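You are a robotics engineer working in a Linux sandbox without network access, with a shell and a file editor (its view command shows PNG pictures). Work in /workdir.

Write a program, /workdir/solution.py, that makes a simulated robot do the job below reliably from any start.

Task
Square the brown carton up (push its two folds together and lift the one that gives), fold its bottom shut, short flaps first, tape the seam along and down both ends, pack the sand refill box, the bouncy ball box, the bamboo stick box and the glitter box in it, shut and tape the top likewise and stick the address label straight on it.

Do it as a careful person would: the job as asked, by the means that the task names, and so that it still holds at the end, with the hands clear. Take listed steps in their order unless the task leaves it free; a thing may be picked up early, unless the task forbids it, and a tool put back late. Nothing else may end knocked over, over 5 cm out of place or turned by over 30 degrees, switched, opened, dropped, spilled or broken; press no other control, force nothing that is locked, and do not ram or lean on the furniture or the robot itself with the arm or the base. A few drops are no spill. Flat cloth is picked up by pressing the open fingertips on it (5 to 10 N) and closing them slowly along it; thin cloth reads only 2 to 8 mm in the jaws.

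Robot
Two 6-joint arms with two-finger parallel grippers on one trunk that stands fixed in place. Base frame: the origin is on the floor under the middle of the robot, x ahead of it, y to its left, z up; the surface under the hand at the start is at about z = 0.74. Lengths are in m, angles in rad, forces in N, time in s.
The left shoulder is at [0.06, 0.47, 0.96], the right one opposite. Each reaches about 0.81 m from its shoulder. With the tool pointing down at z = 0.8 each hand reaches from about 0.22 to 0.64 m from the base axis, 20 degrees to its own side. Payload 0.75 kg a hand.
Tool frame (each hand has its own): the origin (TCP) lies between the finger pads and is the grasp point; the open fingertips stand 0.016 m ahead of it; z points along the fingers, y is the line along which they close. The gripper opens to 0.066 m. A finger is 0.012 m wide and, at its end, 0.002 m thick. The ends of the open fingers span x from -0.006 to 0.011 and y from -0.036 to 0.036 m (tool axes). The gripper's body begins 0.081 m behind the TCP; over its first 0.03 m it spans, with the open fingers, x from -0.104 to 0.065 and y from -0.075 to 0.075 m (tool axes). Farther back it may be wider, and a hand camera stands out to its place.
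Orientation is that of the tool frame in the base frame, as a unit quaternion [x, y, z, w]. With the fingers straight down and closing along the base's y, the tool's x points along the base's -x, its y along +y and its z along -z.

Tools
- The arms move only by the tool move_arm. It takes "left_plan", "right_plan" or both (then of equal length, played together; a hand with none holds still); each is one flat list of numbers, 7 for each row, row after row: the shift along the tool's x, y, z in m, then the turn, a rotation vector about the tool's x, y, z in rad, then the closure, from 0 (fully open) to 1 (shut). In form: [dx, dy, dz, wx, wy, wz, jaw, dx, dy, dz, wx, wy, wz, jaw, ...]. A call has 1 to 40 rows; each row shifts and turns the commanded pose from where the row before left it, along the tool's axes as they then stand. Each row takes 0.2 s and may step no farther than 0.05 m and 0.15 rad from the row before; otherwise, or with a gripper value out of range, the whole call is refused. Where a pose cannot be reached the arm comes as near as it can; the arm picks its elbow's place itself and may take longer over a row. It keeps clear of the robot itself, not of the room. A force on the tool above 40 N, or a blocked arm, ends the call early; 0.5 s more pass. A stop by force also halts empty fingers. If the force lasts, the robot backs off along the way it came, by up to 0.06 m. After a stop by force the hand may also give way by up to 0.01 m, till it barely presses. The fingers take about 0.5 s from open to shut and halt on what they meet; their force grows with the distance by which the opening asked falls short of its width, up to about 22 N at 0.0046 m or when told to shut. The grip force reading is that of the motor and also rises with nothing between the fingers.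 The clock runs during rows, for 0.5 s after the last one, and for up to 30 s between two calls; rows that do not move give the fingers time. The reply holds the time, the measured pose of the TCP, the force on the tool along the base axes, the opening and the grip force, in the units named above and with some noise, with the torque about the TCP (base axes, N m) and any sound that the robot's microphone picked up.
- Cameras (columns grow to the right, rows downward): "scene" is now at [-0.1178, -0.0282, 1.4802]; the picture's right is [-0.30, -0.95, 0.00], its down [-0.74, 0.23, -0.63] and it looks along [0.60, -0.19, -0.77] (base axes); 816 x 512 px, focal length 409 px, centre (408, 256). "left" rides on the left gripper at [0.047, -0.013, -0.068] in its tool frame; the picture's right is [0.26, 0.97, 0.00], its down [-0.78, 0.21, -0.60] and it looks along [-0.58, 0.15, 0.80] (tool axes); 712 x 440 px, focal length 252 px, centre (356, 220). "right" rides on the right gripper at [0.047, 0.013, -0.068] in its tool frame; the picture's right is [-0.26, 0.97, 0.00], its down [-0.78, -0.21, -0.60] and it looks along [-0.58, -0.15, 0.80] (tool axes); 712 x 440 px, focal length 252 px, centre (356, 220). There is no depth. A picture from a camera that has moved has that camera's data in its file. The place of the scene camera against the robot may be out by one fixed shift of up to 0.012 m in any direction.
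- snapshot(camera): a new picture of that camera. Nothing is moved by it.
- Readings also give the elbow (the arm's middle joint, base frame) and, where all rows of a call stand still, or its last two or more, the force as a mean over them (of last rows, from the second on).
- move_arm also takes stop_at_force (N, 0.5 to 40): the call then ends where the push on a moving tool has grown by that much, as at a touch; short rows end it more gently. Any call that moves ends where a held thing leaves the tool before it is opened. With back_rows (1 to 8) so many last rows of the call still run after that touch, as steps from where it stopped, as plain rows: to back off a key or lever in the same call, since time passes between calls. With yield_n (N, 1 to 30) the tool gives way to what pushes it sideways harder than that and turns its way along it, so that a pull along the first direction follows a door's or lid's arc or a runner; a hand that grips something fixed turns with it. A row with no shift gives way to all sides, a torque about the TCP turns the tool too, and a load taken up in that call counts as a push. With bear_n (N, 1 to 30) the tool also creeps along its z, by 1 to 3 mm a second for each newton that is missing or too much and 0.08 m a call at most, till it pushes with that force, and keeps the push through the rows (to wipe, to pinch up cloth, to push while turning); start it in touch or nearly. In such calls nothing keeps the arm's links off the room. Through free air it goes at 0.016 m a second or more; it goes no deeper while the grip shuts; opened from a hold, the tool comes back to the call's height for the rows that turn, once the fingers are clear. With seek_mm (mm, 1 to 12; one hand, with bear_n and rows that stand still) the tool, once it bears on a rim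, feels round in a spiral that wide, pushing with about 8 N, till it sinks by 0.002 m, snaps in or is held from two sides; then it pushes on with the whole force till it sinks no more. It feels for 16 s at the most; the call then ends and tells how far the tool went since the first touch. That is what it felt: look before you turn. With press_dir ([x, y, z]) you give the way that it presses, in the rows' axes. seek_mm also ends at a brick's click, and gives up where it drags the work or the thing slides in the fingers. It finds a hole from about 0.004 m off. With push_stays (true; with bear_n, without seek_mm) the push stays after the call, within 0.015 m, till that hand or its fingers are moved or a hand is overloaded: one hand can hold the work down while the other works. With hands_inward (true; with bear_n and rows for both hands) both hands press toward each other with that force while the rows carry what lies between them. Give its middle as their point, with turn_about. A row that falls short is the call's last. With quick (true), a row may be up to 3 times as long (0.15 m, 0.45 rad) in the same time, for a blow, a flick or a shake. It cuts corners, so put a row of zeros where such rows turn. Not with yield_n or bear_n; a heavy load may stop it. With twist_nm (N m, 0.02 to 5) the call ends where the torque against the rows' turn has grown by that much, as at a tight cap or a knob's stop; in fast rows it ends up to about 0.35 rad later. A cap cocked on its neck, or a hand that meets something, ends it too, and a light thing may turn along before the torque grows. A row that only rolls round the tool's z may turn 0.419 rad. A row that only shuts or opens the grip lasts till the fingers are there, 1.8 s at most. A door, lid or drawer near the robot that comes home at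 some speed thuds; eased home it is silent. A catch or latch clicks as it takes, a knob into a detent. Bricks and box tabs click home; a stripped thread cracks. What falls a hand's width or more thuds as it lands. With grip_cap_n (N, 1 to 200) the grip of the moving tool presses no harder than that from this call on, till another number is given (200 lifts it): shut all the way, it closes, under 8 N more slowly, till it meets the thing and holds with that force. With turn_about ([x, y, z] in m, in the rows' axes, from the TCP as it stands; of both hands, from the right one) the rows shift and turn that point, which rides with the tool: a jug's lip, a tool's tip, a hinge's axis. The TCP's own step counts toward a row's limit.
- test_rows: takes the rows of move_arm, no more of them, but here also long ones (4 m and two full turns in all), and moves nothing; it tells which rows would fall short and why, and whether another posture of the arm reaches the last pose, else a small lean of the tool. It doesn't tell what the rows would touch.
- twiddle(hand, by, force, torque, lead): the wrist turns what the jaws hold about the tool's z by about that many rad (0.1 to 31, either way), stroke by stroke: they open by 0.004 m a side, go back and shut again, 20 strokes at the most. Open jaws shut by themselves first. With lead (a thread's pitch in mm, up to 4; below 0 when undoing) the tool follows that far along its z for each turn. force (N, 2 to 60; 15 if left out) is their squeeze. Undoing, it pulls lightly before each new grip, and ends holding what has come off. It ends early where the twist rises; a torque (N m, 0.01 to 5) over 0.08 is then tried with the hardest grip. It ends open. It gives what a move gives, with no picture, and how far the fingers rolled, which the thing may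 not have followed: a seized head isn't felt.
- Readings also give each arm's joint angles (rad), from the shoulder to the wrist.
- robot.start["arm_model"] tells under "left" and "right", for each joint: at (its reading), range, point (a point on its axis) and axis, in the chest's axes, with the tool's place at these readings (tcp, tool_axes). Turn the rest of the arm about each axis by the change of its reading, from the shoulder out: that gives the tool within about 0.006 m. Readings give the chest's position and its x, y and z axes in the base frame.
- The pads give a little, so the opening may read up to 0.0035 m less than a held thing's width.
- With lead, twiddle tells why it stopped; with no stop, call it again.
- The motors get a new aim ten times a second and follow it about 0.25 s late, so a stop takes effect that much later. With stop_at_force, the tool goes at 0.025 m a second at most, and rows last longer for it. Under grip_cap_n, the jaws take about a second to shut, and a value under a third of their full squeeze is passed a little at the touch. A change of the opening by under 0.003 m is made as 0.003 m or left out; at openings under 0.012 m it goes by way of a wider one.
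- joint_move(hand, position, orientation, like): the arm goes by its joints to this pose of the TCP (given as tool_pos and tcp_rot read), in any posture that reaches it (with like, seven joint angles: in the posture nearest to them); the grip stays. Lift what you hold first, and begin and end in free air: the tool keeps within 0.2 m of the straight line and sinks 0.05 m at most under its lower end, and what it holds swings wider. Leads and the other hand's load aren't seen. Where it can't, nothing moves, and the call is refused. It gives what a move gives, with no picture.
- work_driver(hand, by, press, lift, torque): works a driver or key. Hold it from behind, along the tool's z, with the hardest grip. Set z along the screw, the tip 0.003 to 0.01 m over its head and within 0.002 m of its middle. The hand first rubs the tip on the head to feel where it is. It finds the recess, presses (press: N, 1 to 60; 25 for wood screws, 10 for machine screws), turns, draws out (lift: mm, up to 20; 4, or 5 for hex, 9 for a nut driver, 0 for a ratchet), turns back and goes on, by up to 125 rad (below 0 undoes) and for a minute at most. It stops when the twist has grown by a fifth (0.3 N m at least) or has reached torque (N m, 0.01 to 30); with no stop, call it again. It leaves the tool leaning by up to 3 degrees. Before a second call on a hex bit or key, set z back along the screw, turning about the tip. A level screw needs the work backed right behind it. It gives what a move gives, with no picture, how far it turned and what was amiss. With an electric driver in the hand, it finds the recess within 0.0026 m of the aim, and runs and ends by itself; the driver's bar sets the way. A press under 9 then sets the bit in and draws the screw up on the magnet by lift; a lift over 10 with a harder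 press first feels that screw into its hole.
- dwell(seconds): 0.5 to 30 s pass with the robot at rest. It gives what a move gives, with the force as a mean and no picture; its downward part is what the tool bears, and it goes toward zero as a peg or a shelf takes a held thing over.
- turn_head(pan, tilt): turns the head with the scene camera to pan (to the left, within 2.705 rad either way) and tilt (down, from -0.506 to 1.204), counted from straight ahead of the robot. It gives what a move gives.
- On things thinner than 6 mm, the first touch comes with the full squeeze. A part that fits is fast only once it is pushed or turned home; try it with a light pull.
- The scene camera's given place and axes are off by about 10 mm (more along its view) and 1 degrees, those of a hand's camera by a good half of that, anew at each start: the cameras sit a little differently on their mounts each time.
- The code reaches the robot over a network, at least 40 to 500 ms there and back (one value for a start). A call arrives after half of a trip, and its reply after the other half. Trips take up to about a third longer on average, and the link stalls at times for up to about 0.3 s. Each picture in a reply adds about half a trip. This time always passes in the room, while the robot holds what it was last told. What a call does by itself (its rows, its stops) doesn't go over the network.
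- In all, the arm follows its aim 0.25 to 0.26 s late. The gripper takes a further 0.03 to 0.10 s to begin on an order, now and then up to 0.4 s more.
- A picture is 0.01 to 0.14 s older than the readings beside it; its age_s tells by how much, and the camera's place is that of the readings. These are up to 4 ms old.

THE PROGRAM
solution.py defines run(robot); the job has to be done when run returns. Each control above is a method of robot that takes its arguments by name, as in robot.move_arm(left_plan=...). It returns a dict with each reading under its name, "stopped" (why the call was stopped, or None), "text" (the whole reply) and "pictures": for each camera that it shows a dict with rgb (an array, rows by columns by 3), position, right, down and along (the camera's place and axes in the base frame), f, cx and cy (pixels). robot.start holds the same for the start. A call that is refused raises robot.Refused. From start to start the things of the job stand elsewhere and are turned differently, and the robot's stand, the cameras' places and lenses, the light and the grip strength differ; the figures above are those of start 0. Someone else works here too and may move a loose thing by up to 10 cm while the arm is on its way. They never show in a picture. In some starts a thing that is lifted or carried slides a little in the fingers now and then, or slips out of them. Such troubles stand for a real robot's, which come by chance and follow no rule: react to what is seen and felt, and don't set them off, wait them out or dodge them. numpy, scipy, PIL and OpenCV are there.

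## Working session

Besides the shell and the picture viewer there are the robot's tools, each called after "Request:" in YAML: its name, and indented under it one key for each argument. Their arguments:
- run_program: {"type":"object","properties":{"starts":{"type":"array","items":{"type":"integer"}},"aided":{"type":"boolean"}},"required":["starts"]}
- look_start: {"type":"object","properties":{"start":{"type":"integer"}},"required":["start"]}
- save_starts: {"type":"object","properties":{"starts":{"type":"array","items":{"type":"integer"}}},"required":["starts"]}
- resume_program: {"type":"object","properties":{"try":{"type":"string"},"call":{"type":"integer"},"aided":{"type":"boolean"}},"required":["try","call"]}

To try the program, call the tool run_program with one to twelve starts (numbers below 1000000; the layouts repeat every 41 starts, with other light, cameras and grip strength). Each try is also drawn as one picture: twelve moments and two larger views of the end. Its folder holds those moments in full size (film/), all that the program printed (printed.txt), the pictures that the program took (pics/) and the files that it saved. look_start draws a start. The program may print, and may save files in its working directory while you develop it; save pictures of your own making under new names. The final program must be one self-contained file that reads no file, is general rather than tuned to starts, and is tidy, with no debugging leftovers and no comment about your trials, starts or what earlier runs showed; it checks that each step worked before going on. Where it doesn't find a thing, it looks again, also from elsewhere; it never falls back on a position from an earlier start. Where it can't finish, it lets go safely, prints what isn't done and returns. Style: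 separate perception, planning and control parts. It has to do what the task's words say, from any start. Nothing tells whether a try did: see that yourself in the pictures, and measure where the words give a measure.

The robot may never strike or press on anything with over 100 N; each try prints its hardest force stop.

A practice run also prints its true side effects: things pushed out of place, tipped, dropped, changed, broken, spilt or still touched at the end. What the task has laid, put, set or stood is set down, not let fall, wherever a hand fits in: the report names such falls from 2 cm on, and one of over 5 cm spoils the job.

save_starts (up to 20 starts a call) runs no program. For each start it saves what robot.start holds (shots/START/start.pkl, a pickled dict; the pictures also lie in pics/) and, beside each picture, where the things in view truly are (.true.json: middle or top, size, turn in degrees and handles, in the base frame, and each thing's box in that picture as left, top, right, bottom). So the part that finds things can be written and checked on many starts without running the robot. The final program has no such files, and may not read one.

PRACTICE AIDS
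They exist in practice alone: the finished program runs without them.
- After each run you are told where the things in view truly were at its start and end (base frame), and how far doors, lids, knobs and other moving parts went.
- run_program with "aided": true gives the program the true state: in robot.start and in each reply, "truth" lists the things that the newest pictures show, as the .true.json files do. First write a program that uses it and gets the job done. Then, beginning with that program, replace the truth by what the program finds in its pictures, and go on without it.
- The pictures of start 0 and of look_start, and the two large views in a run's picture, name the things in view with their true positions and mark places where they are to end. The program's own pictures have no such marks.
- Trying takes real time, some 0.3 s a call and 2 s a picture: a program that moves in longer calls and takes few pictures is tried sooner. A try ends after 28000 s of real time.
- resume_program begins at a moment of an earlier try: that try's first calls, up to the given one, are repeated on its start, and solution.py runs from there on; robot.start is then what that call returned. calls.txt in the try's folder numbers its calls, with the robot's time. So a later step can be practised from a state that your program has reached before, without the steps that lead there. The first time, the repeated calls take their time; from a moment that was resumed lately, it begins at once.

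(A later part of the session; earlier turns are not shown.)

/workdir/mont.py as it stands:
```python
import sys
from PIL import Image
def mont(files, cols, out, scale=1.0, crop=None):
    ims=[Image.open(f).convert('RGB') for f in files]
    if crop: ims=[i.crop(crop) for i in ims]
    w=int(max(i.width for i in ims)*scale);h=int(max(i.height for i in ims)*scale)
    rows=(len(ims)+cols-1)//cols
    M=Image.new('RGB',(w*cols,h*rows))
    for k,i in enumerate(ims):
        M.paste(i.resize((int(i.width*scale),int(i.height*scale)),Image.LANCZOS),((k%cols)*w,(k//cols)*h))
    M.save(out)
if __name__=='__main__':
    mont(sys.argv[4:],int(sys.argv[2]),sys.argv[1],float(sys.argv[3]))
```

```bash
cd /workdir && cat src/xlib.py
```

```text
import time, json, pickle, signal, os, threading
np.set_printoptions(precision=3, suppress=True, linewidth=200)
WATCH=500
import builtins
def print(*a,**k):
    if 'MOCK' in os.environ: builtins.print(*a,**k)
    else:
        with open('log.txt','a') as f: builtins.print(*a,**k,file=f)
def watchdog(seconds):
    def bark(*a): raise SystemError('watchdog')
    signal.signal(signal.SIGALRM,bark); signal.alarm(int(seconds))
    t=threading.Timer(seconds+30,lambda:os._exit(3)); t.daemon=True; t.start()
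OFF12={'left':vec(16,-1,-12,-50,15,25)/1000,'right':vec(-14,0,-7,31,20,4)/1000}
OFFS={12:OFF12,21:{'left':vec(11,-9,5,-67,-28,-71)/1000,'right':vec(8,-13,26,13,-66,30)/1000},24:{'left':vec(-9,8,-17,41,20,-82)/1000,'right':vec(-13,-4,1,24,4,24)/1000}}
def which(robot):
    p=robot.start['left_tool_pos']; return min({12:[0.332,0.1246,1.0051],21:[0.3764,0.183,0.9949],24:[0.3148,0.1625,1.0773]}.items(),key=lambda kv:np.linalg.norm(vec(*kv[1])-p))[0]
def down(yaw): return rot_z(yaw)@axes(-EZ,EY)
SH={'brown carton':'C','left':'L','right':'R','front':'F','back':'B',' bottom flap':'b',' top flap':'t',' wall':'w',' ':''}
def short(n):
    for k,v in SH.items(): n=n.replace(k,v)
    return n
class X(Rig):
    def __init__(s,robot,off=OFF12):
        watchdog(WATCH); Rig.__init__(s,robot); s.v=False; s.truth=robot.start.get('truth'); s.n=0
        for h in HANDS: s.set_offset(h,off[h])
        s.seen={t['name']:t for c in ('scene','left','right') for t in json.load(open(f'/workdir/shots/12/pics/000_{c}.true.json'))['things']}; s.seen.update({t['name']:t for t in s.truth or []})
    saved={}
    def _call(s,rows,options):
        r=Rig._call(s,rows,options); s.saved[s.reading['t']]=pickle.dumps({h:dict(a.__dict__) for h,a in s.arms.items()})
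        pickle.dump(s.saved,open('arms.pkl','wb'))
        if s.v or r:
            out='t%.1f'%s.reading['t']
            for h in rows[0]:
                T=s.pose(h); out+=' %s %s e%s F%s op%.0f'%(h[0],np.round(T[:3,3]*1000).astype(int),np.round((T[:3,3]-s.aim(h)[:3,3])*1000).astype(int),np.round(s.force(h)).astype(int),s.opening(h)*1000)
            print(' '.join(out.split()),(r or '')[:110],*[f'{k}:{v}' for k,v in s.reading.items() if not k.startswith(('left','right','chest','head','t','pic','stopped'))])
        return r
    def load(s,f):
        D=pickle.load(open('/workdir/runs/'+f+'/arms.pkl','rb')); t=s.reading['t']
        k=min(D,key=lambda x:abs(x-t+0.2)); print('resume at',t,k); s.saved.update({x:v for x,v in D.items() if x<=k})
        for h,d in pickle.loads(D[k]).items(): s.arms[h].__dict__.update(d)
        if 'MOCK' in os.environ:
            for h in HANDS: s.robot.T[h]=s.arms[h].command; s.robot.q[h]=s.arms[h].aim-s.arms[h].offset
            s.reading=s.robot.move_arm(**{h+'_plan':[0]*6+[s.arms[h].jaw] for h in HANDS})
    def snap(s,c='scene'):
        o=s.robot.snapshot(camera=c); s.truth=o.get('truth')
        s.seen.update({t['name']:t for t in s.truth or []}); return o['pictures'][c]
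    def thing(s,n): return s.seen.get(n)
    def state(s,c='scene',also=()):
        s.snap(c); out='  > '
        for t in sorted(s.truth or [],key=lambda t:t['name']):
            n=t['name']
            if 'now' in t: out+='%s%.0f '%(short(n)[1:],t['now'])
            elif n=='brown carton' or any(k in n for k in also): out+='%s%s y%s t%s '%(short(n),t.get('centre'),t.get('yaw'),t.get('tilt'))
        print('t%.0f'%s.reading['t'],out,*[h[0]+str(np.round(s.pose(h)[:3,3]*1000).astype(int))+'F'+str(np.round(s.force(h)).astype(int)) for h in HANDS])
def movebox(a,name,to,yaw2,h='left'):
    t=a.thing(name); c=np.array(t['centre']); yaw=wrap(rad(t['yaw']+90),np.pi)
    u=unit((c-SHOULDER[h])*[1,1,0]); R=turn(np.cross(u,EZ)*rad(18))@down(yaw); a.set_jaw(h,1)
    a.swing(**{h:pose(c+[0,0,0.12],R)}); a.go(**{h:pose(c+[0,0,0.045],R)}); a.settle(h)
    a.go(**{h:pose(c+[0,0,0.005],R)}); a.grip(**{h:0}); z=c[2]+0.005; R2=rot_z(yaw2-yaw)@R
    a.play(**{h:a.line(h,pose(c+[0,0,0.08],R),pose([*to,z+0.08],R2),pose([*to,z+0.002],R2))})
    a.grip(**{h:1}); a.go(**{h:pose([*to,z+0.12],R2)})
def lean(t,side): return axes([0,side*np.sin(rad(t)),-np.cos(rad(t))],[0,1,0])
ROLLER=vec(0.235,-0.0335,0)
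def gunframe(a):
    g=a.thing('red tape gun'); return pose(g['handles'][0],rot_z(rad(g['yaw'])))
def gungrasp(t=40,along=0.05,flip=-1): return pose([along,0,0.003],axes([np.sin(rad(t)),0,-np.cos(rad(t))],[0,flip,0]))
def takegun(a,H):
    T=gunframe(a)@H
    a.set_jaw('right',1); a.swing(right=shifted(T,[0,0,0.1])); a.go(right=shifted(T,[0,0,0.04])); a.settle('right')
    a.go(right=T); a.settle('right'); a.grip(right=0); a.go(right=shifted(T,[0,0,0.08]),shift=0.02); return T
def gunat(p,s,pitch,up=EZ):
    s=unit(s); c,n=np.cos(rad(pitch)),np.sin(rad(pitch)); x=-up*c-s*n; y=-s*c+up*n
    R=np.column_stack([x,y,np.cross(x,y)]); return pose(np.asarray(p,float)-R@ROLLER,R)
def gunerr(a,H):
    g=a.thing('red tape gun'); G=a.pose('right')@inv(H)
    return 'gun centre err',np.round(G[:3,:3].T@(g['centre']-apply(G,[0.0938,0.0169,0]))*1000),'handle',np.round(G[:3,:3].T@(g['handles'][0]-G[:3,3])*1000),'roller',np.round(apply(G,ROLLER)*1000)
CAM={'left':pose([0.047,-0.013,-0.068],np.array([[0.26,0.97,0],[-0.78,0.21,-0.6],[-0.58,0.15,0.8]]).T),'right':pose([0.047,0.013,-0.068],np.array([[-0.26,0.97,0],[-0.78,-0.21,-0.6],[-0.58,-0.15,0.8]]).T)}
for h in CAM: CAM[h][:3,:3]=turn(turn_of(CAM[h][:3,:3]))
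def opened(a): return a.thing('brown carton left wall')['now']>4 or a.thing('brown carton back wall')['now']<176
def gun_up(a,T):
    q=a.arms['right'].aim.copy(); q[1:3]=-0.1,2.0; q[4]=0.6; a.jump('right',q)
    a.play(right=a.sweep('right',[p for p in postures('right',T) if p[4]>0][0]))
TH=0.0035
def part_centres(th,fl):
    """centres in the frame at the front wall's middle: x to top flaps, y to left fold, z inward"""
    c,s=np.cos(th),np.sin(th); e=vec(0,-c,s); n=vec(0,s,c); A=vec(0,0.1,TH/2); D=vec(0,-0.1,TH/2)
    W={'front':(vec(0,0,0),EZ,0.0505),'left':(A+0.07*e+n*TH/2,-n,0.047),'right':(D+0.07*e-n*TH/2,n,0.047),'back':(0.14*e+vec(0,0,TH),-EZ,0.0505)}
    out={}
    for w,(p,inward,h) in W.items():
        out['brown carton'+('' if w=='front' else f' {w} wall')]=p
        for end,sg in(('top',1),('bottom',-1)):
            k=f'brown carton {w} {end} flap'; f=rad(fl.get(k,0)); out[k]=p+sg*EX*(h+0.035*np.cos(f))+inward*0.035*np.sin(f)
    return out
def carton(a,cams=('scene',)):
    """body frame (middle of the tube; x to top, y to left wall, z to back wall) and opening angle from the truth"""
    D={}
    for c in cams: a.snap(c); D.update({t['name']:t for t in a.truth if t['name'].startswith('brown carton') and 'inside' not in t['name']})
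    th=[t['now'] if 'back' not in k else 180-t['now'] for k,t in D.items() if k.endswith('wall')]; th=rad(th[0]) if th else a.theta
    a.theta=th; fl={k:t['now'] for k,t in D.items() if 'flap' in k}; M=part_centres(th,fl)
    P=np.array([M[k] for k in D]); Q=np.array([D[k]['centre'] for k in D]); R=Rotation.align_vectors(Q-Q.mean(0),P-P.mean(0))[0].as_matrix()
    F=pose(Q.mean(0)-R@P.mean(0),R); err=np.abs(apply(F,P)-Q).max()
    B=F@pose([0,-0.07*np.cos(th),TH/2+0.07*np.sin(th)])
    print('t%.0f'%a.reading['t'],'carton',np.round(B[:3,3]*1000).astype(int),'x',np.round(R[:,0],2),'y',np.round(R[:,1],2),'th %.0f'%deg(th),' '.join('%s%.0f'%(short(k)[1:],v) for k,v in sorted(fl.items()) if abs(v)>1),'n',len(D),'err %.0f'%(err*1000))
    return B,th
def ground(B,th):
    p=apply(B,[0,0.07*np.cos(th),-0.07*np.sin(th)]); return pose([p[0],p[1],0.74],rot_z(np.arctan2(-B[0,1],B[1,1])))
def at(p,R,point=(0,0,TIP)): return pose(np.asarray(p,float)-R@point,R)
def leanx(t,side): return axes([0,side*np.sin(rad(t)),-np.cos(rad(t))],[-side,0,0])
def pointing(d,tilt,x=None,y=None):
    """tool leaning by tilt toward the horizontal direction d; camera (+x) or closing direction given"""
    z=-EZ*np.cos(rad(tilt))-unit(d)*np.sin(rad(tilt)); return axes(z,np.cross(z,x) if y is None else y)
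def hands(a): print('   ',*[h[0]+str(np.round(apply(a.pose(h),[0,0,TIP])*1000).astype(int))+'F'+str(np.round(a.force(h)).astype(int)) for h in HANDS])
NEAR,FAR=vec(-0.006,0,TIP),vec(0.006,0,TIP)
def squeeze(a,C,dz=0.0):
    a.set_jaw('left',1); a.set_jaw('right',1)
    def L(y,z,t=17): return C@at([0,y+0.012*np.cos(rad(17)),z],leanx(t,-1),FAR)
    def R(y,z): return C@at([0,y,z],leanx(17,1),NEAR)
    def where(h): return apply(inv(C)@a.pose(h),NEAR)
    a.swing(left=L(0.11,0.06),right=R(-0.255,0.06)); a.go(left=L(0.106,0.012),right=R(-0.25,0.016)); a.settle('left','right')
    a.go(left=L(0.106,-0.006),right=R(-0.25,-0.003),shift=0.006); zl,zr=where('left')[2]-0.0035,where('right')[2]+0.005+dz; yl=0.106
    a.go(left=L(yl,zl-0.002),right=R(-0.25,zr)); a.settle('right',within=0.001)
    a.go(left=L(yl-0.008,zl-0.002),right=R(-0.214,zr),shift=0.008); yr=-0.214
    for k in range(5):
        if max(np.linalg.norm(a.force(h)) for h in HANDS)>28: break
        yr+=0.006; a.go(left=L(yl-0.008-0.002*k,zl-0.002),right=R(yr,zr))
    pl,pr=where('left'),where('right'); span=np.linalg.norm(pl-pr); over=yr-pr[1]; print('over',over,pl,pr); hands(a)
    def fold(th,part): return R(pr[1]+0.14*(1-np.cos(rad(th)))+part*over,zr+0.14*(np.sin(rad(th))-0.035))
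    for k in ((4,1),(8,1),(14,0.95),(22,0.85),(30,0.7)):
        a.go(right=fold(*k),shift=0.004)
        if DEBUG: carton(a); hands(a)
    now=np.linalg.norm(where('left')-where('right')); print('span %.1f -> %.1f'%(span*1000,now*1000)); hands(a)
    if now>span-0.005:
        a.play(right=a.line('right',fold(15,0),fold(3,0),R(-0.26,0.012))); a.go(left=L(pl[1]+0.015,0.02)); return False
    pl=where('left')
    def top(th,out=0): return R(pl[1]-0.194-0.14*np.cos(rad(th))-out,zr+0.14*(np.sin(rad(th))-0.035)-0.012*np.clip((th-35)/35,0,1))
    for th in (48,60,70,78): a.go(left=L(pl[1]-0.004,zl-0.003,17+23*(th-30)/50),right=top(th,-0.004),shift=0.012)
    carton(a); a.play(right=a.line('right',top(60,0.01),top(45,0.025))); a.go(left=L(pl[1]+0.025,0.03,35)); return True
DEBUG=True
def overbend(a,C,th,to=120):
    d=unit([-0.94,0.34,0]); RL=pointing(d,43,x=d); a.set_jaw('left',0); a.set_jaw('right',1)
    def L(x,z): return C@at([x,0.02,z],RL)
    def R(t,out=0,up=0): return C@at([0,-0.1035-0.14*np.cos(t)-out,0.0035+0.14*np.sin(t)-0.014+up],leanx(17,1),NEAR)
    a.prepare(blocks(a,C@pose([0,-0.07*np.cos(th),0.07*np.sin(th)]),th),left=[L(-0.15,0.04),L(-0.108,0.018),L(-0.108,-0.005)],right=[R(th,0.025),R(rad(125))]); a.go(left=L(-0.108,0.018))
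    a.go(left=L(-0.108,-0.005),shift=0.008); hands(a)
    for k in range(3):
        a.play(right=a.line('right',*[R(t,-0.008) for t in np.linspace(th,rad(to),9)],shift=0.015)); carton(a); hands(a)
        a.play(right=a.line('right',R(rad(100)),R(rad(85),0.01),R(rad(70),0.02))); B,th=carton(a)
        if th>rad(87.5): break
        to+=min(12,0.7*(90-deg(th)))
    a.play(left=a.line('left',L(-0.11,0.02),L(-0.15,0.04)),right=a.line('right',R(rad(70),0.03))); return carton(a)
def blocks(a,B=None,th=np.pi/2,ends=(0.1205,0.1205)):
    out=[PLATFORM,block(np.eye(4),(0.2,-1,0),(1,1,0.74)),block(np.eye(4),(0.70,-0.45,0),(1.2,0.1,1.2))]
    out+=[block(pose([0.634,0.13,0.74]),(-0.085,-0.06,0),(0.06,0.06,0.08))]
    for n,t in a.seen.items():
        if n.endswith(' box'): out.append(block(pose(t['centre'],rot_z(rad(t['yaw']))),(-0.025,-0.04,-0.02),(0.025,0.04,0.02)))
    if a.arms['right'].load is None: out.append(block(gunframe(a),(-0.06,-0.045,-0.03),(0.25,0.08,0.03)))
    if B is not None: w,h=0.1035+0.07*abs(np.cos(th)),0.07*np.sin(th)+0.0035; out.append(block(B,(-ends[0],-w,-h),(ends[1],w,h)))
    return out
def clamp(B,side,d,beta,out,flip=1):
    """open fingers on an end wall"""
    z=-side*EY*np.cos(rad(beta))-d*np.sin(rad(beta)); return B@at([0,side*(0.1035+out+0.006*abs(np.sin(rad(beta)))),0],axes(z,flip*np.cross(-side*EY,-d)))
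def carry(a,B,frames,d,betas,ends=(0.1205,0.1205)):
    a.set_jaw('left',1); a.set_jaw('right',1); S={'left':1,'right':-1}; grab={'left':-0.005,'right':-0.014}
    F=[B]+frames; way=[(T,(i+(k+1)/len(W))) for i,(P,Q) in enumerate(zip(F,F[1:])) for W in [steps(P,Q,0.02,0.08)] for k,T in enumerate(W)]
    def hold(h,T,s,out): return clamp(T,S[h],d,np.interp(s,[1,len(frames)-1],betas[h]),out)
    run={h:[hold(h,T,s,grab[h]) for T,s in way] for h in S}
    a.prepare(blocks(a,B,ends=ends),**{h:[hold(h,B,0,0.03)]+run[h]+[hold(h,F[-1],9,0.035)] for h in S})
    a.go(**{h:hold(h,B,0,0.012) for h in S}); a.settle(*HANDS)
    a.go(**{h:hold(h,B,0,grab[h]) for h in S},shift=0.006); hands(a)
    a.play(**{h:a.solve(h,run[h]) for h in S}); hands(a); carton(a)
    a.go(**{h:hold(h,F[-1],9,0.012) for h in S},shift=0.008); a.go(**{h:hold(h,F[-1],9,0.035) for h in S})
def rim(B):
    """frame on the upper rim of a standing carton: x along the seam toward the left, z up"""
    u=B[:3,1]*np.sign(B[1,1]); return pose(B[:3,3]+EZ*0.0505,rot_z(np.arctan2(u[1],u[0])))
def arc(out,half,drop,f,r,off=0.008):
    f=rad(f); return out*(half-r*np.sin(f)+off*np.cos(f))+EZ*(-drop+r*np.cos(f)+off*np.sin(f))
def shortflaps(a,B,th,to=132,hold=4,ends=(0.1205,0.1205)):
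    S=rim(B); S=S@pose([0,0,0],rot_z(0)); a.set_jaw('left',1); a.set_jaw('right',1); sd={'left':1,'right':-1}
    def P(h,f,r=0.048,off=0.008): o=sd[h]*EX; return S@at(arc(o,0.1,0.0035,f,r,off),pointing(o,35,x=-o))
    way={h:[P(h,-25),P(h,0)]+[P(h,f) for f in np.linspace(10,to,12)] for h in sd}
    a.prepare(blocks(a,B,th,ends),**way); a.settle(*HANDS)
    for i,j in ((1,3),(3,4),(4,6),(6,9),(9,14)): a.play(**{h:a.line(h,*way[h][i:j],shift=0.01) for h in sd}); carton(a); hands(a)
    a.robot.dwell(seconds=hold); carton(a)
    a.play(**{h:a.line(h,*[P(h,f) for f in (110,85,60,30,0,-20)],shift=0.02) for h in sd}); return carton(a)
def longflaps(a,B,th,hold=4):
    S=rim(B); a.set_jaw('left',0); a.set_jaw('right',0); sd={'left':-1,'right':1}; w=vec(0.1,1,0)
    def P(h,f,r=0.045,off=0.009): o=sd[h]*EY; return at(apply(S,arc(o,0.07,0,f,r,off)-sd[h]*0.012*EX),pointing(-sd[h]*w,42,x=sd[h]*w))
    way={h:[P(h,-30),P(h,0)]+[P(h,f) for f in np.linspace(10,94,9)] for h in sd}
    a.prepare(blocks(a,B,th),**way); a.settle(*HANDS)
    a.play(**{h:a.line(h,*way[h][1:6],shift=0.01) for h in sd}); carton(a); hands(a)
    a.play(**{h:a.line(h,*way[h][6:],shift=0.01) for h in sd}); carton(a); hands(a)
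    for t in hold:
        a.robot.dwell(seconds=t); carton(a)
        a.play(**{h:a.line(h,*[P(h,f) for f in (70,45,20,0)],shift=0.02) for h in sd}); carton(a)
        if t!=hold[-1]: a.play(**{h:a.line(h,*way[h][3:],shift=0.015) for h in sd})
    a.robot.dwell(seconds=10); return carton(a)
def longflaps2(a,B,th,trial=False):
    S=rim(B); a.set_jaw('left',0); sd={'left':-1,'right':1}
    def P(h,f,r=0.055,off=0.008,x=0.0,t=45):
        o=sd[h]*EY; w=S[:3,:3]@unit(o+vec(0.7 if h=='left' else 0,0,0)); return at(apply(S,arc(o,0.07175,0,f,r,off)+x*EX),pointing(w,t,x=-w))
    if trial:
        a.set_jaw('right',0); a.prepare(blocks(a,B,th),**{h:[P(h,f) for f in (-25,0,30,60,92)] for h in sd}); a.settle(*HANDS)
        for f in (8,16,22,28,34):
            a.go(**{h:P(h,f) for h in sd},shift=0.004); carton(a); hands(a)
            if np.linalg.norm(a.force('right'))>33: break
        a.robot.dwell(seconds=3); carton(a); a.go(**{h:P(h,-25) for h in sd}); B,th=carton(a)
        if 'MOCK' not in os.environ: S=rim(B)
    a.set_jaw('right',1)
    def Hd(z): return S@at([0,0.042,z],pointing(EY,3,x=-EY))
    L=lambda f,**k: P('left',f,x=0.05,**k)
    a.prepare(blocks(a,B,th),right=[Hd(0.09),Hd(-0.015)],left=[L(-25),L(0),L(30),L(60),L(92)]); a.go(right=Hd(0.03)); a.settle(*HANDS)
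    a.go(right=Hd(-0.014),shift=0.008); carton(a); hands(a); a.snap('right')
    for f in (10,25,45): a.go(left=L(f),shift=0.008); carton(a); hands(a)
    a.play(left=a.line('left',L(60,r=0.052),L(80,r=0.048),L(98,r=0.045),shift=0.01)); carton(a); hands(a)
    a.go(right=Hd(0.09)); carton(a)
    R=lambda f,**k: P('right',f,x=-0.03,**k)
    a.set_jaw('right',0); a.play(right=a.line('right',shifted(R(-25),0.04*EZ),R(-25))); a.settle('right')
    for F in ((0,15),(30,45),(60,80,98)): a.play(right=a.line('right',*[R(f,r=0.055-0.0001*f) for f in F],shift=0.01)); carton(a); hands(a)
    a.robot.dwell(seconds=6)
    a.play(**{h:a.line(h,*[G(f) for f in (70,40,10)],shift=0.02) for h,G in (('left',L),('right',R))}); return carton(a)
def longflaps3(a,B,th):
    S=rim(B); a.set_jaw('right',1); a.set_jaw('left',0.04)
    def L(g,back=0): return S@pose([0,-0.07175,0],rot_x(-rad(g)))@pose([0.078,0,0.047],pointing(EX,68,x=EX))@pose([0,0,-back])
    def Hd(z): return S@at([0,0.042,z],pointing(EY,3,x=-EY))
    def R(f,off=0.008,x=-0.02,t=45): return S@at(arc(EY,0.07175,0,f,0.055-0.0001*f,off)+x*EX,pointing(EY,t,x=-EY))
    a.prepare(blocks(a,B,th),right=[Hd(0.09),Hd(-0.015)],left=[L(0,0.06),L(0),L(25),L(50),L(72),L(55,0.06)]); a.go(right=Hd(0.03)); a.settle(*HANDS)
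    a.go(left=L(0),shift=0.015); a.grip(left=0); carton(a)
    a.go(right=Hd(-0.014),shift=0.008); carton(a); hands(a)
    a.play(left=a.line('left',L(12),L(25),L(38),shift=0.008)); carton(a); hands(a)
    a.go(right=Hd(0.09)); a.play(left=a.line('left',L(50),L(62),L(72),shift=0.008)); carton(a); hands(a)
    a.set_jaw('right',0); a.play(right=a.line('right',shifted(R(-25),0.04*EZ),R(-25))); a.settle('right')
    for F in ((0,15),(30,45),(60,80,98)): a.play(right=a.line('right',*[R(f) for f in F],shift=0.01)); carton(a); hands(a)
    a.go(left=L(58)); a.grip(left=0.03); a.go(left=L(55,0.06)); carton(a)
    a.robot.dwell(seconds=3)
    a.play(right=a.line('right',*[R(f) for f in (70,40,10)],shift=0.02)); return carton(a)

GUN_BALLS=np.array([[-0.045,0,0,0.02],[0.05,0,0,0.02],[0.12,0.02,0,0.04],[0.17,0.035,0,0.04],[0.18,-0.015,0,0.035],[0.225,-0.025,0,0.028]])
def fetch(a,H,bl):
    T=gunframe(a)@H; a.set_jaw('right',1)
    a.travel(bl,right=max(postures('right',T@pose([0,0,-0.07]),0.0),key=lambda q:q[4])); a.go(right=T@pose([0,0,-0.04])); a.settle('right')
    a.go(right=T,shift=0.015); a.settle('right'); a.grip(right=0); a.go(right=shifted(T,[0,0,0.08]),shift=0.02)
    a.arms['right'].load=np.column_stack([apply(inv(H),GUN_BALLS[:,:3]),GUN_BALLS[:,3]]); a.snap(); print(a.opening('right'),*gunerr(a,H)); return T
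def extra(a,c='scene'):
    a.snap(c); print('t%.0f'%a.reading['t'],[{k:v for k,v in t.items() if k not in('box','foot_top_z')} for t in a.truth if not(t['name'].endswith((' box','wall','flap','label','gun','carton','inside')))],
      ' '.join('%s%.0f'%(short(t['name'])[1:],t['now']) for t in a.truth if 'flap' in t['name'] and abs(t['now'])>6),[(t['centre'],t['yaw']) for t in a.truth if t['name']=='brown carton'])
    L=[l for l in a.reading['text'].split('\n') if any(k in l for k in('sound','hear','tape','micro'))]
    if L: print(L)
```

```bash
cd /workdir && cat src/x14.py; echo -------; cat src/x16.py; echo ------; cat bx.sh lg.sh; cat mock.py; ls runs | tail -20
```

```text
def run(robot):
    a=X(robot); a.load('032_start12'); a.theta=rad(90)
    B,th=carton(a); M=pose([0.378,-0.073,0.861],rot_z(rad(45))@rot_y(np.pi/2))
    if 'MOCK' in os.environ: th=rad(90); B=M; a.seen['glitter box']['centre']=[0.528,0.179,0.756]
    S=rim(B); H=gungrasp(); bl=blocks(a,B,th,(0.105,0.1205))
    fetch(a,H,bl); bl=blocks(a,B,th,(0.105,0.1205))
    def L(z,x=0.06): return S@at([x,0,z],pointing(EX,66,x=EX))
    def G(x,z,p): return S@gunat([x,0,z],EX,p)@H
    a.set_jaw('left',1)
    way=[G(-0.14,-0.045,-12),G(-0.1155,-0.045,-12),G(-0.11,0.008,-5),G(-0.05,0.012,5),G(0.03,0.012,25),G(0.11,0.008,50),G(0.1155,-0.045,58),G(0.1155,-0.045,35)]
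    a.prepare(bl,left=[L(0.08),L(0)],right=way); a.settle(*HANDS); a.snap(); print(*gunerr(a,H))
    a.go(left=L(0.03),shift=0.01); a.set_jaw('left',0.05); a.go(left=L(-0.004),shift=0.006); carton(a); hands(a)
    def show(): extra(a); R=apply(inv(S)@a.pose('right')@inv(H),ROLLER); print('   roller',np.round(R*1000),'F',np.round(S[:3,:3].T@a.force('right')),'Fl',np.round(S[:3,:3].T@a.force('left')),*gunerr(a,H)[1:4:2])
    for k in ((-0.12,-0.045,-12),(-0.11,-0.045,-12),(-0.11,-0.02,-12),(-0.11,0.0,-10)): a.go(right=G(*k),shift=0.005); show()
    a.play(right=a.line('right',G(-0.108,0.006,-8),G(-0.10,0.008,-5),G(-0.08,0.008,0),shift=0.005)); show(); a.snap('left')
    for k in ((-0.05,0.008,5),(-0.01,0.008,10)): a.go(right=G(*k),shift=0.006); show()
    a.snap('left'); a.go(left=L(0.05,0.12)); show(); a.snap('left')
-------
def run(robot):
    a=X(robot); a.load('036_start12'); a.theta=rad(90)
    B=pose([0.376,-0.074,0.861],rot_z(rad(45.8))@rot_y(np.pi/2)); S=rim(B); H=gungrasp()
    def G(x,z,p): return S@gunat([x,-0.003,z],EX,p)@H
    def show(): extra(a); R=apply(inv(S)@a.pose('right')@inv(H),ROLLER); print('   roller',np.round(R*1000),'F',np.round(S[:3,:3].T@a.force('right')),'Fl',np.round(S[:3,:3].T@a.force('left')),*gunerr(a,H)[1:4:2])
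    d=unit([0.45,-1,0])
    def L(z): return S@at([0.0,-0.052,z],pointing(d,48,x=-d))
    a.set_jaw('left',0); bl=blocks(a,B,ends=(0.052,0.1205))+[block(S,(-0.08,-0.035,0),(0.03,0.035,0.3))]
    a.prepare(bl,left=[L(0.04),L(0)]); a.go(left=L(-0.008),shift=0.01); show()
    for k in ((0.02,0.008,18),(0.05,0.008,28),(0.08,0.008,40)): a.go(right=G(*k),shift=0.006); show()
    a.snap('left')
    a.play(right=a.line('right',G(0.10,0.008,46),G(0.108,0.005,50),G(0.11,-0.002,54),G(0.11,-0.02,58),shift=0.005)); show()
    a.go(right=G(0.11,-0.045,58),shift=0.005); show()
    for p in (50,42,34): a.go(right=G(0.113,-0.045,p),shift=0.005); show()
    a.go(right=G(0.15,-0.045,34),shift=0.005); show(); a.go(right=G(0.17,0.04,34)); show(); a.go(left=L(0.06)); show(); a.snap('left')
------
#!/bin/bash
cat src/kin.py src/ctl.py src/plan.py src/xlib.py "$@" > solution.py && python3 -c "import solution"
#!/bin/bash
cat runs/$1*/log.txt | sed 's/[BFLR][bt]-\?[01] //g; s/  */ /g' | cut -c1-${2:-200}
"""kinematic dry run: python3 mock.py START"""
import os,sys,pickle,json,numpy as np,importlib
from scipy.spatial.transform import Rotation
os.environ['MOCK']='1'
import solution as S
class Mock:
    class Refused(Exception): pass
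    def __init__(s,n):
        s.start=pickle.load(open(f'shots/{n}/start.pkl','rb'))
        D={}
        for c in('scene','left','right'):
            for t in json.load(open(f'shots/{n}/pics/000_{c}.true.json'))['things']: D[t['name']]=t
        s.start['truth']=list(D.values()); s.t=float(os.environ.get('T0',0)); s.start['t']=s.t; s.o=dict(s.start); s.n=0
        s.T={h:S.pose(s.o[h+'_tool_pos'],Rotation.from_quat(s.o[h+'_tcp_rot']).as_matrix()) for h in('left','right')}
        s.q={h:S.joints_of(s.o,h) for h in s.T}
    def move_arm(s,**kw):
        s.n+=1
        for h in s.T:
            if h+'_plan' not in kw: continue
            rows=np.array(kw[h+'_plan']).reshape(-1,7); assert 1<=len(rows)<=40
            for i,r in enumerate(rows):
                assert np.linalg.norm(r[:3])<=0.05 and np.linalg.norm(r[3:6])<=0.15,r
                s.T[h]=s.T[h]@S.pose(r[:3],S.turn(r[3:6]))
                q=S.inverse(h,s.T[h],s.q[h],0.0)
                if q is None: print('!! UNREACHABLE',h,'call',s.n,'row',i,s.T[h][:3,3].round(3),s.T[h][:3,2].round(2))
                else:
                    if np.abs(q-s.q[h]).max()>0.6: print('!! JUMP',h,'call',s.n,'row',i,s.q[h].round(2),q.round(2))
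                    s.q[h]=q
            s.o[h+'_tool_pos']=list(s.T[h][:3,3]); s.o[h+'_tcp_rot']=list(Rotation.from_matrix(s.T[h][:3,:3]).as_quat())
            s.o[h+'_joint angles']=list(np.insert(s.q[h]*S.JOINT_SIGN[h],2,0)); s.o[h+'_opening']=round(0.066*(1-rows[-1,6]),3)
        s.t+=0.6+0.2*len(rows); s.o['t']=s.t
        return dict(s.o)
    def joint_move(s,hand,position,orientation,like):
        s.T[hand]=S.pose(position,Rotation.from_quat(orientation).as_matrix()); s.q[hand]=np.delete(like,2)*S.JOINT_SIGN[hand]; s.t+=2
        return s.move_arm(**{hand+'_plan':[0]*6+[1-s.o[hand+'_opening']/0.066]})
    def snapshot(s,camera): return dict(s.o,truth=s.start['truth'])
    def __getattr__(s,k): return lambda **kw: dict(s.o)
if __name__=='__main__':
    import io,contextlib
    m=Mock(int(sys.argv[1])); b=io.StringIO()
    try:
        with contextlib.redirect_stdout(b): S.run(m)
    finally:
        L=b.getvalue().splitlines()
        print('\n'.join(L if len(sys.argv)>2 else [l for l in L if l.startswith('!!') or l.startswith('#')][:20])); print('mock t',round(m.t),'calls',m.n)
021_start21
021_start24
022_start12
022_start24
023_start12
023_start21
024_start12
025_start12
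026_start12
027_start12
028_start12
029_start12
030_start12
031_start12
032_start12
033_start12
034_start12
035_start12
036_start12
037_start12
```

```bash
cd /workdir && tail -42 runs/036_start12/calls.txt | cut -c1-160; ./lg.sh 036 230; ./lg.sh 037 230; ls runs/036_start12 runs/036_start12/pics | tail -40; cat tp.py last.py
```

```text
191 300.9 s move_arm
192 301.0 s snapshot
193 304.6 s dwell
194 306.4 s move_arm
195 306.5 s snapshot
196 306.6 s snapshot
197 315.4 s move_arm
198 318.9 s move_arm
199 319.9 s move_arm
200 320.7 s move_arm
201 321.5 s move_arm
202 322.7 s move_arm
203 323.5 s move_arm
204 324.9 s move_arm
205 326.7 s move_arm
206 326.8 s snapshot
207 334.7 s move_arm
208 335.5 s move_arm
209 336.3 s move_arm
210 336.4 s snapshot
211 338.2 s move_arm
212 340.0 s move_arm
213 340.1 s snapshot
214 341.7 s move_arm
215 341.8 s snapshot
216 342.9 s move_arm
217 342.9 s snapshot
218 344.8 s move_arm
219 344.9 s snapshot
220 346.5 s move_arm
221 346.6 s snapshot
222 350.4 s move_arm
223 350.5 s snapshot
224 350.6 s snapshot
225 352.8 s move_arm
226 352.9 s snapshot
227 355.6 s move_arm
228 355.7 s snapshot
229 355.8 s snapshot
230 357.0 s move_arm
231 357.1 s snapshot
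232 357.3 s snapshot
resume at 306.5 306.4
t306 carton [378 -73 861] x [ 0. 0. -1.] y [-0.71 0.7 -0. ] th 90 Bb38 Fb49 Lb87 Lt4 Rb86 n 11 err 1
0.0218 gun centre err [ 0. -0. -2.] handle [-0. -0. 1.] roller [ 613. -489. 837.]
gun centre err [-1. 2. -1.] handle [-0. 2. 4.] roller [ 475. -174. 863.]
t340 carton [376 -74 861] x [ 0. 0. -1.] y [-0.72 0.7 -0. ] th 90 Bb90 Fb90 Lb90 Lt4 Rb90 n 9 err 1
 l[332 -36 925]F[ 1 -3 14] r[ 532 -215 1029]F[ 4 2 -9]
t342 [] Lb90 Fb90 Bb90 Rb90 [([0.326, -0.126, 0.861], -44.0)]
 roller [-121. 7. -45.] F [ -8. -14. -4.] Fl [-2. 1. 14.] [-0. 2. -0.] [0. 2. 4.]
t343 [] Lb90 Bb90 Fb90 Rb90 [([0.326, -0.126, 0.861], -44.0)]
 roller [-115. 6. -44.] F [ -9. -14. -3.] Fl [-1. 1. 15.] [-1. 2. -1.] [1. 2. 5.]
t345 [] Lb90 Bb90 Fb90 Rb90 [([0.326, -0.126, 0.861], -44.0)]
 roller [-115. 8. -22.] F [ -2. -1. -13.] Fl [-2. 1. 16.] [-0. 2. -1.] [0. 2. 4.]
t346 [] Lb90 Bb90 Fb90 Rb90 [([0.326, -0.126, 0.861], -44.0)]
 roller [-115. 10. -3.] F [ -3. -1. -11.] Fl [-0. 0. 13.] [ 0. 2. -1.] [1. 2. 4.]
t350 [] Lb90 Bb90 Fb90 Rb90 [([0.326, -0.126, 0.861], -44.0)]
 roller [-80. 5. 14.] F [ -4. -13. 3.] Fl [ 0. -0. 14.] [-1. 1. -0.] [0. 2. 5.]
t353 [] Lb90 Bb90 Fb90 Rb90 [([0.326, -0.126, 0.861], -44.0)]
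 roller [-50. 4. 14.] F [ -2. -12. 0.] Fl [-0. 1. 14.] [-0. 1. -1.] [-0. 2. 4.]
t356 [] Lb90 Bb90 Fb90 Rb90 [([0.326, -0.126, 0.861], -44.0)]
['heard: rip']
 roller [-12. 2. 14.] F [-3. 11. -7.] Fl [-0. -0. 14.] [-0. 1. -0.] [0. 2. 5.]
t357 [] Lb90 Bb90 Fb90 Rb90 [([0.326, -0.126, 0.861], -44.0)]
['heard: rip']
 roller [-12. 2. 14.] F [-2. 8. -6.] Fl [-10. 6. -5.] [-0. 1. 0.] [0. 3. 5.]
resume at 357.3 357.0
t368 [] Bb90 Lb90 Rb90 Fb90 [([0.326, -0.126, 0.861], -44.0)]
 roller [-11. -0. 14.] F [-1. 4. -3.] Fl [-9. -1. 15.] [-0. 1. 0.] [0. 3. 5.]
t370 [] Bb90 Lb90 Rb90 Fb90 [([0.326, -0.126, 0.861], -44.0)]
 roller [18. -1. 14.] F [-6. 11. -7.] Fl [-7. -1. 16.] [ 0. 2. -0.] [0. 2. 5.]
t374 [] Bb90 Lb90 Rb90 Fb90 [([0.326, -0.126, 0.861], -44.0)]
 roller [49. 1. 15.] F [-8. 11. -7.] Fl [-7. -2. 16.] [-0. 1. 0.] [0. 2. 5.]
t377 [] Bb90 Lb90 Rb90 Fb90 [([0.326, -0.126, 0.861], -44.0)]
 roller [80. -1. 15.] F [-12. 11. -8.] Fl [-5. -1. 15.] [0. 1. 0.] [0. 2. 5.]
t382 [] Bb90 Lb90 Rb90 Fb90 [([0.326, -0.126, 0.861], -44.0)]
['heard: snap']
 roller [114. 1. -21.] F [-17. 14. -6.] Fl [-2. -1. 15.] [0. 1. 0.] [0. 2. 5.]
t384 [] Bb90 Lb90 Rb90 Fb90 [([0.326, -0.126, 0.861], -44.0)]
 roller [114. 0. -44.] F [ 4. -2. 0.] Fl [-3. 0. 16.] [0. 1. 1.] [-0. 3. 6.]
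t386 [] Bb90 Lb90 Rb90 Fb90 [([0.326, -0.126, 0.861], -44.0)]
 roller [115. 2. -46.] F [ 18. -13. -6.] Fl [-2. -1. 15.] [-0. 2. 1.] [-0. 3. 6.]
t388 [] Bb90 Lb90 Rb90 Fb90 [([0.326, -0.126, 0.861], -44.0)]
 roller [116. 0. -45.] F [ 15. -13. -4.] Fl [-1. 0. 15.] [0. 1. 1.] [0. 3. 5.]
t390 [{'name': 'label feeder', 'centre': [0.634, 0.13, 0.777], 'size': [0.12, 0.118, 0.075], 'yaw': -90.0, 'tilt': 0}, {'name': 'carton leaflet', 'centre': [0.797, -0.18, 0.873], 'size': [0.42, 0.193, 0.265], 'yaw': -90.0, 'tilt':
 roller [118. -1. -45.] F [ 14. -13. -3.] Fl [-3. -1. 14.] [-0. 1. 1.] [-0. 3. 6.]
t392 [{'name': 'label feeder', 'centre': [0.634, 0.13, 0.777], 'size': [0.12, 0.118, 0.075], 'yaw': -90.0, 'tilt': 0}] Bb90 Lb90 Rb90 Fb90 [([0.326, -0.126, 0.861], -44.0)]
 roller [152. 1. -43.] F [-15. 13. -8.] Fl [-1. 0. 15.] [-1. 1. 1.] [-1. 3. 6.]
t393 [{'name': 'label feeder', 'centre': [0.634, 0.13, 0.777], 'size': [0.12, 0.118, 0.075], 'yaw': -90.0, 'tilt': 0}, {'name': 'carton leaflet', 'centre': [0.797, -0.18, 0.873], 'size': [0.42, 0.193, 0.265], 'yaw': -90.0, 'tilt':
 roller [173. -1. 39.] F [-18. 15. -13.] Fl [-2. -0. 15.] [-1. 2. 0.] [-0. 3. 6.]
t395 [{'name': 'label feeder', 'centre': [0.634, 0.13, 0.777], 'size': [0.12, 0.118, 0.075], 'yaw': -90.0, 'tilt': 0}, {'name': 'carton leaflet', 'centre': [0.797, -0.18, 0.873], 'size': [0.42, 0.193, 0.265], 'yaw': -90.0, 'tilt':
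 roller [174. -0. 39.] F [-14. 11. -9.] Fl [-1. 1. -6.] [-1. 2. 1.] [-0. 3. 5.]
film
film.png
log.txt
pics
printed.txt
solution.py

runs/036_start12/pics:
237_scene.json
237_scene.png
238_scene.json
238_scene.png
249_scene.json
249_scene.png
253_scene.json
253_scene.png
256_scene.json
256_scene.png
258_scene.json
258_scene.png
260_scene.json
260_scene.png
262_scene.json
262_scene.png
264_scene.json
264_scene.png
266_scene.json
266_scene.png
267_left.json
267_left.png
269_scene.json
269_scene.png
271_scene.json
271_scene.png
272_left.json
272_left.png
274_scene.json
274_scene.png
275_left.json
275_left.png
from PIL import Image
import glob,sys
r=sys.argv[1]; box=eval(sys.argv[2]) if len(sys.argv)>2 else (340,160,560,350)
s=sorted(glob.glob(f'runs/{r}*/pics/*scene.png')); idx=[int(i) for i in sys.argv[3:]] or range(-6,0)
w=460; h=int(w*(box[3]-box[1])/(box[2]-box[0])); W=Image.new('RGB',(3*w,h*((len(idx)+2)//3)))
for k,i in enumerate(idx): W.paste(Image.open(s[i]).crop(box).resize((w,h),Image.LANCZOS),((k%3)*w,(k//3)*h))
W.save('v/a.png')
"""last.py RUN cols scale idx... : montage of a run's pictures (indices into sorted pics after the start ones; negative ok)"""
import sys,glob
from mont import mont
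r=sys.argv[1]; d=sorted(glob.glob(f'runs/{r}*'))[-1]
f=[x for x in sorted(glob.glob(d+'/pics/*.png'))][3:]
sel=sys.argv[4:]
if sel and not sel[0].lstrip('-').isdigit(): f=[x for x in f if sel[0] in x]; sel=sel[1:]
if sel: f=[f[int(i)] for i in sel]
print([x.split('/')[-1][:-4] for x in f])
mont(f,int(sys.argv[2]),'v/a.png',float(sys.argv[3]))
```

View /workdir/start0/pics/000_scene.png

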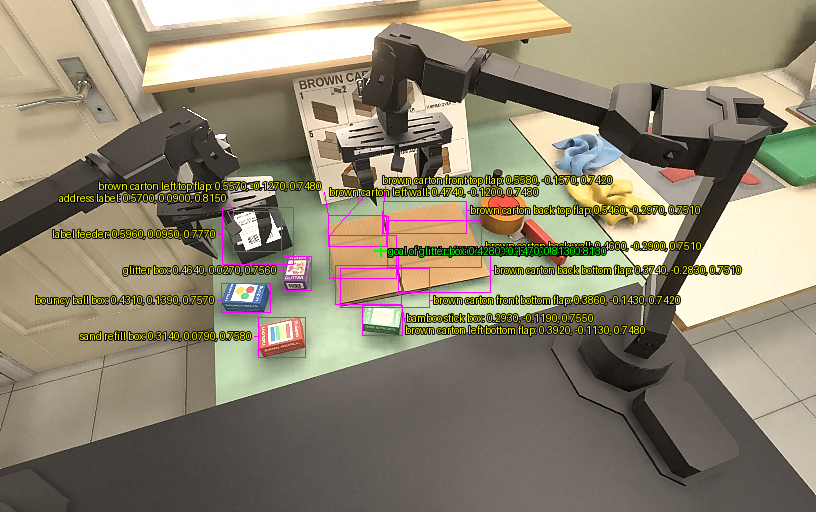

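```bash
cd /workdir && python3 -c "
from PIL import Image
import glob
a=[Image.open(f) for f in ['runs/036_start12/pics/267_left.png','runs/036_start12/pics/275_left.png']+sorted(glob.glob('runs/037_start12/pics/*left.png'))[-2:]]
W=Image.new('RGB',(1424,880))
for k,i in enumerate(a): W.paste(i,((k%2)*712,(k//2)*440))
W.save('v/a.png')"; ls runs/03[3-5]*/pics | head -60; cat src/x15.py
```

```text
runs/033_start12/pics:
236_scene.json
236_scene.png
237_scene.json
237_scene.png
249_scene.json
249_scene.png
253_scene.json
253_scene.png
256_scene.json
256_scene.png
258_scene.json
258_scene.png
260_scene.json
260_scene.png
262_scene.json
262_scene.png
264_scene.json
264_scene.png
266_scene.json
266_scene.png
267_left.json
267_left.png
269_scene.json
269_scene.png
271_scene.json
271_scene.png
272_left.json
272_left.png
274_scene.json
274_scene.png
275_left.json
275_left.png

runs/034_start12/pics:
237_scene.json
237_scene.png
238_scene.json
238_scene.png
249_scene.json
249_scene.png
251_scene.json
251_scene.png
253_scene.json
253_scene.png
255_scene.json
255_scene.png
259_scene.json
259_scene.png
267_scene.json
267_scene.png
269_scene.json
269_scene.png
271_scene.json
271_scene.png
273_scene.json
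273_scene.png
277_scene.json
277_scene.png
285_scene.json
def run(robot):
    a=X(robot); a.load('032_start12'); a.theta=rad(90)
    B=pose([0.378,-0.073,0.861],rot_z(rad(45))@rot_y(np.pi/2)); bl=blocks(a,B); first=True
    for t,al,z in ((40,0.035,-0.006),(40,0.05,-0.006),(40,0.05,0.002),(40,0.05,-0.012),(30,0.052,-0.006),(44,0.05,-0.002)):
        H=gungrasp(t,al); H[2,3]=z; a.snap(); T=gunframe(a)@H; a.set_jaw('right',0.05)
        if first: a.prepare(bl,right=[T@pose([0,0,-0.07]),T,shifted(T,[0,0,0.08])]); first=False
        a.go(right=T@pose([0,0,-0.04])); a.settle('right'); a.go(right=T,shift=0.015); a.settle('right'); a.grip(right=0); a.snap(); print('variant',t,al,z,a.opening('right'),*gunerr(a,H)[1:4:2],a.reading['right_grasp_force'])
        a.go(right=shifted(T,[0,0,0.02]),shift=0.005); a.snap(); print('  2cm',*gunerr(a,H)[1:4:2],a.thing('red tape gun')['tilt'],a.force('right'),a.reading['right_wrist_torque'])
        a.go(right=shifted(T,[0,0,0.08]),shift=0.02); a.snap(); print('  8cm',*gunerr(a,H)[1:4:2],a.thing('red tape gun')['tilt'],a.force('right'),a.reading['right_wrist_torque'],deg(turn_of(T[:3,:3].T@a.pose('right')[:3,:3])))
        robot.dwell(seconds=2); a.snap(); print('  2 s',*gunerr(a,H)[1:4:2],a.thing('red tape gun')['tilt'])
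        a.go(right=T,shift=0.02); a.grip(right=0.05); a.go(right=T@pose([0,0,-0.04]))
```

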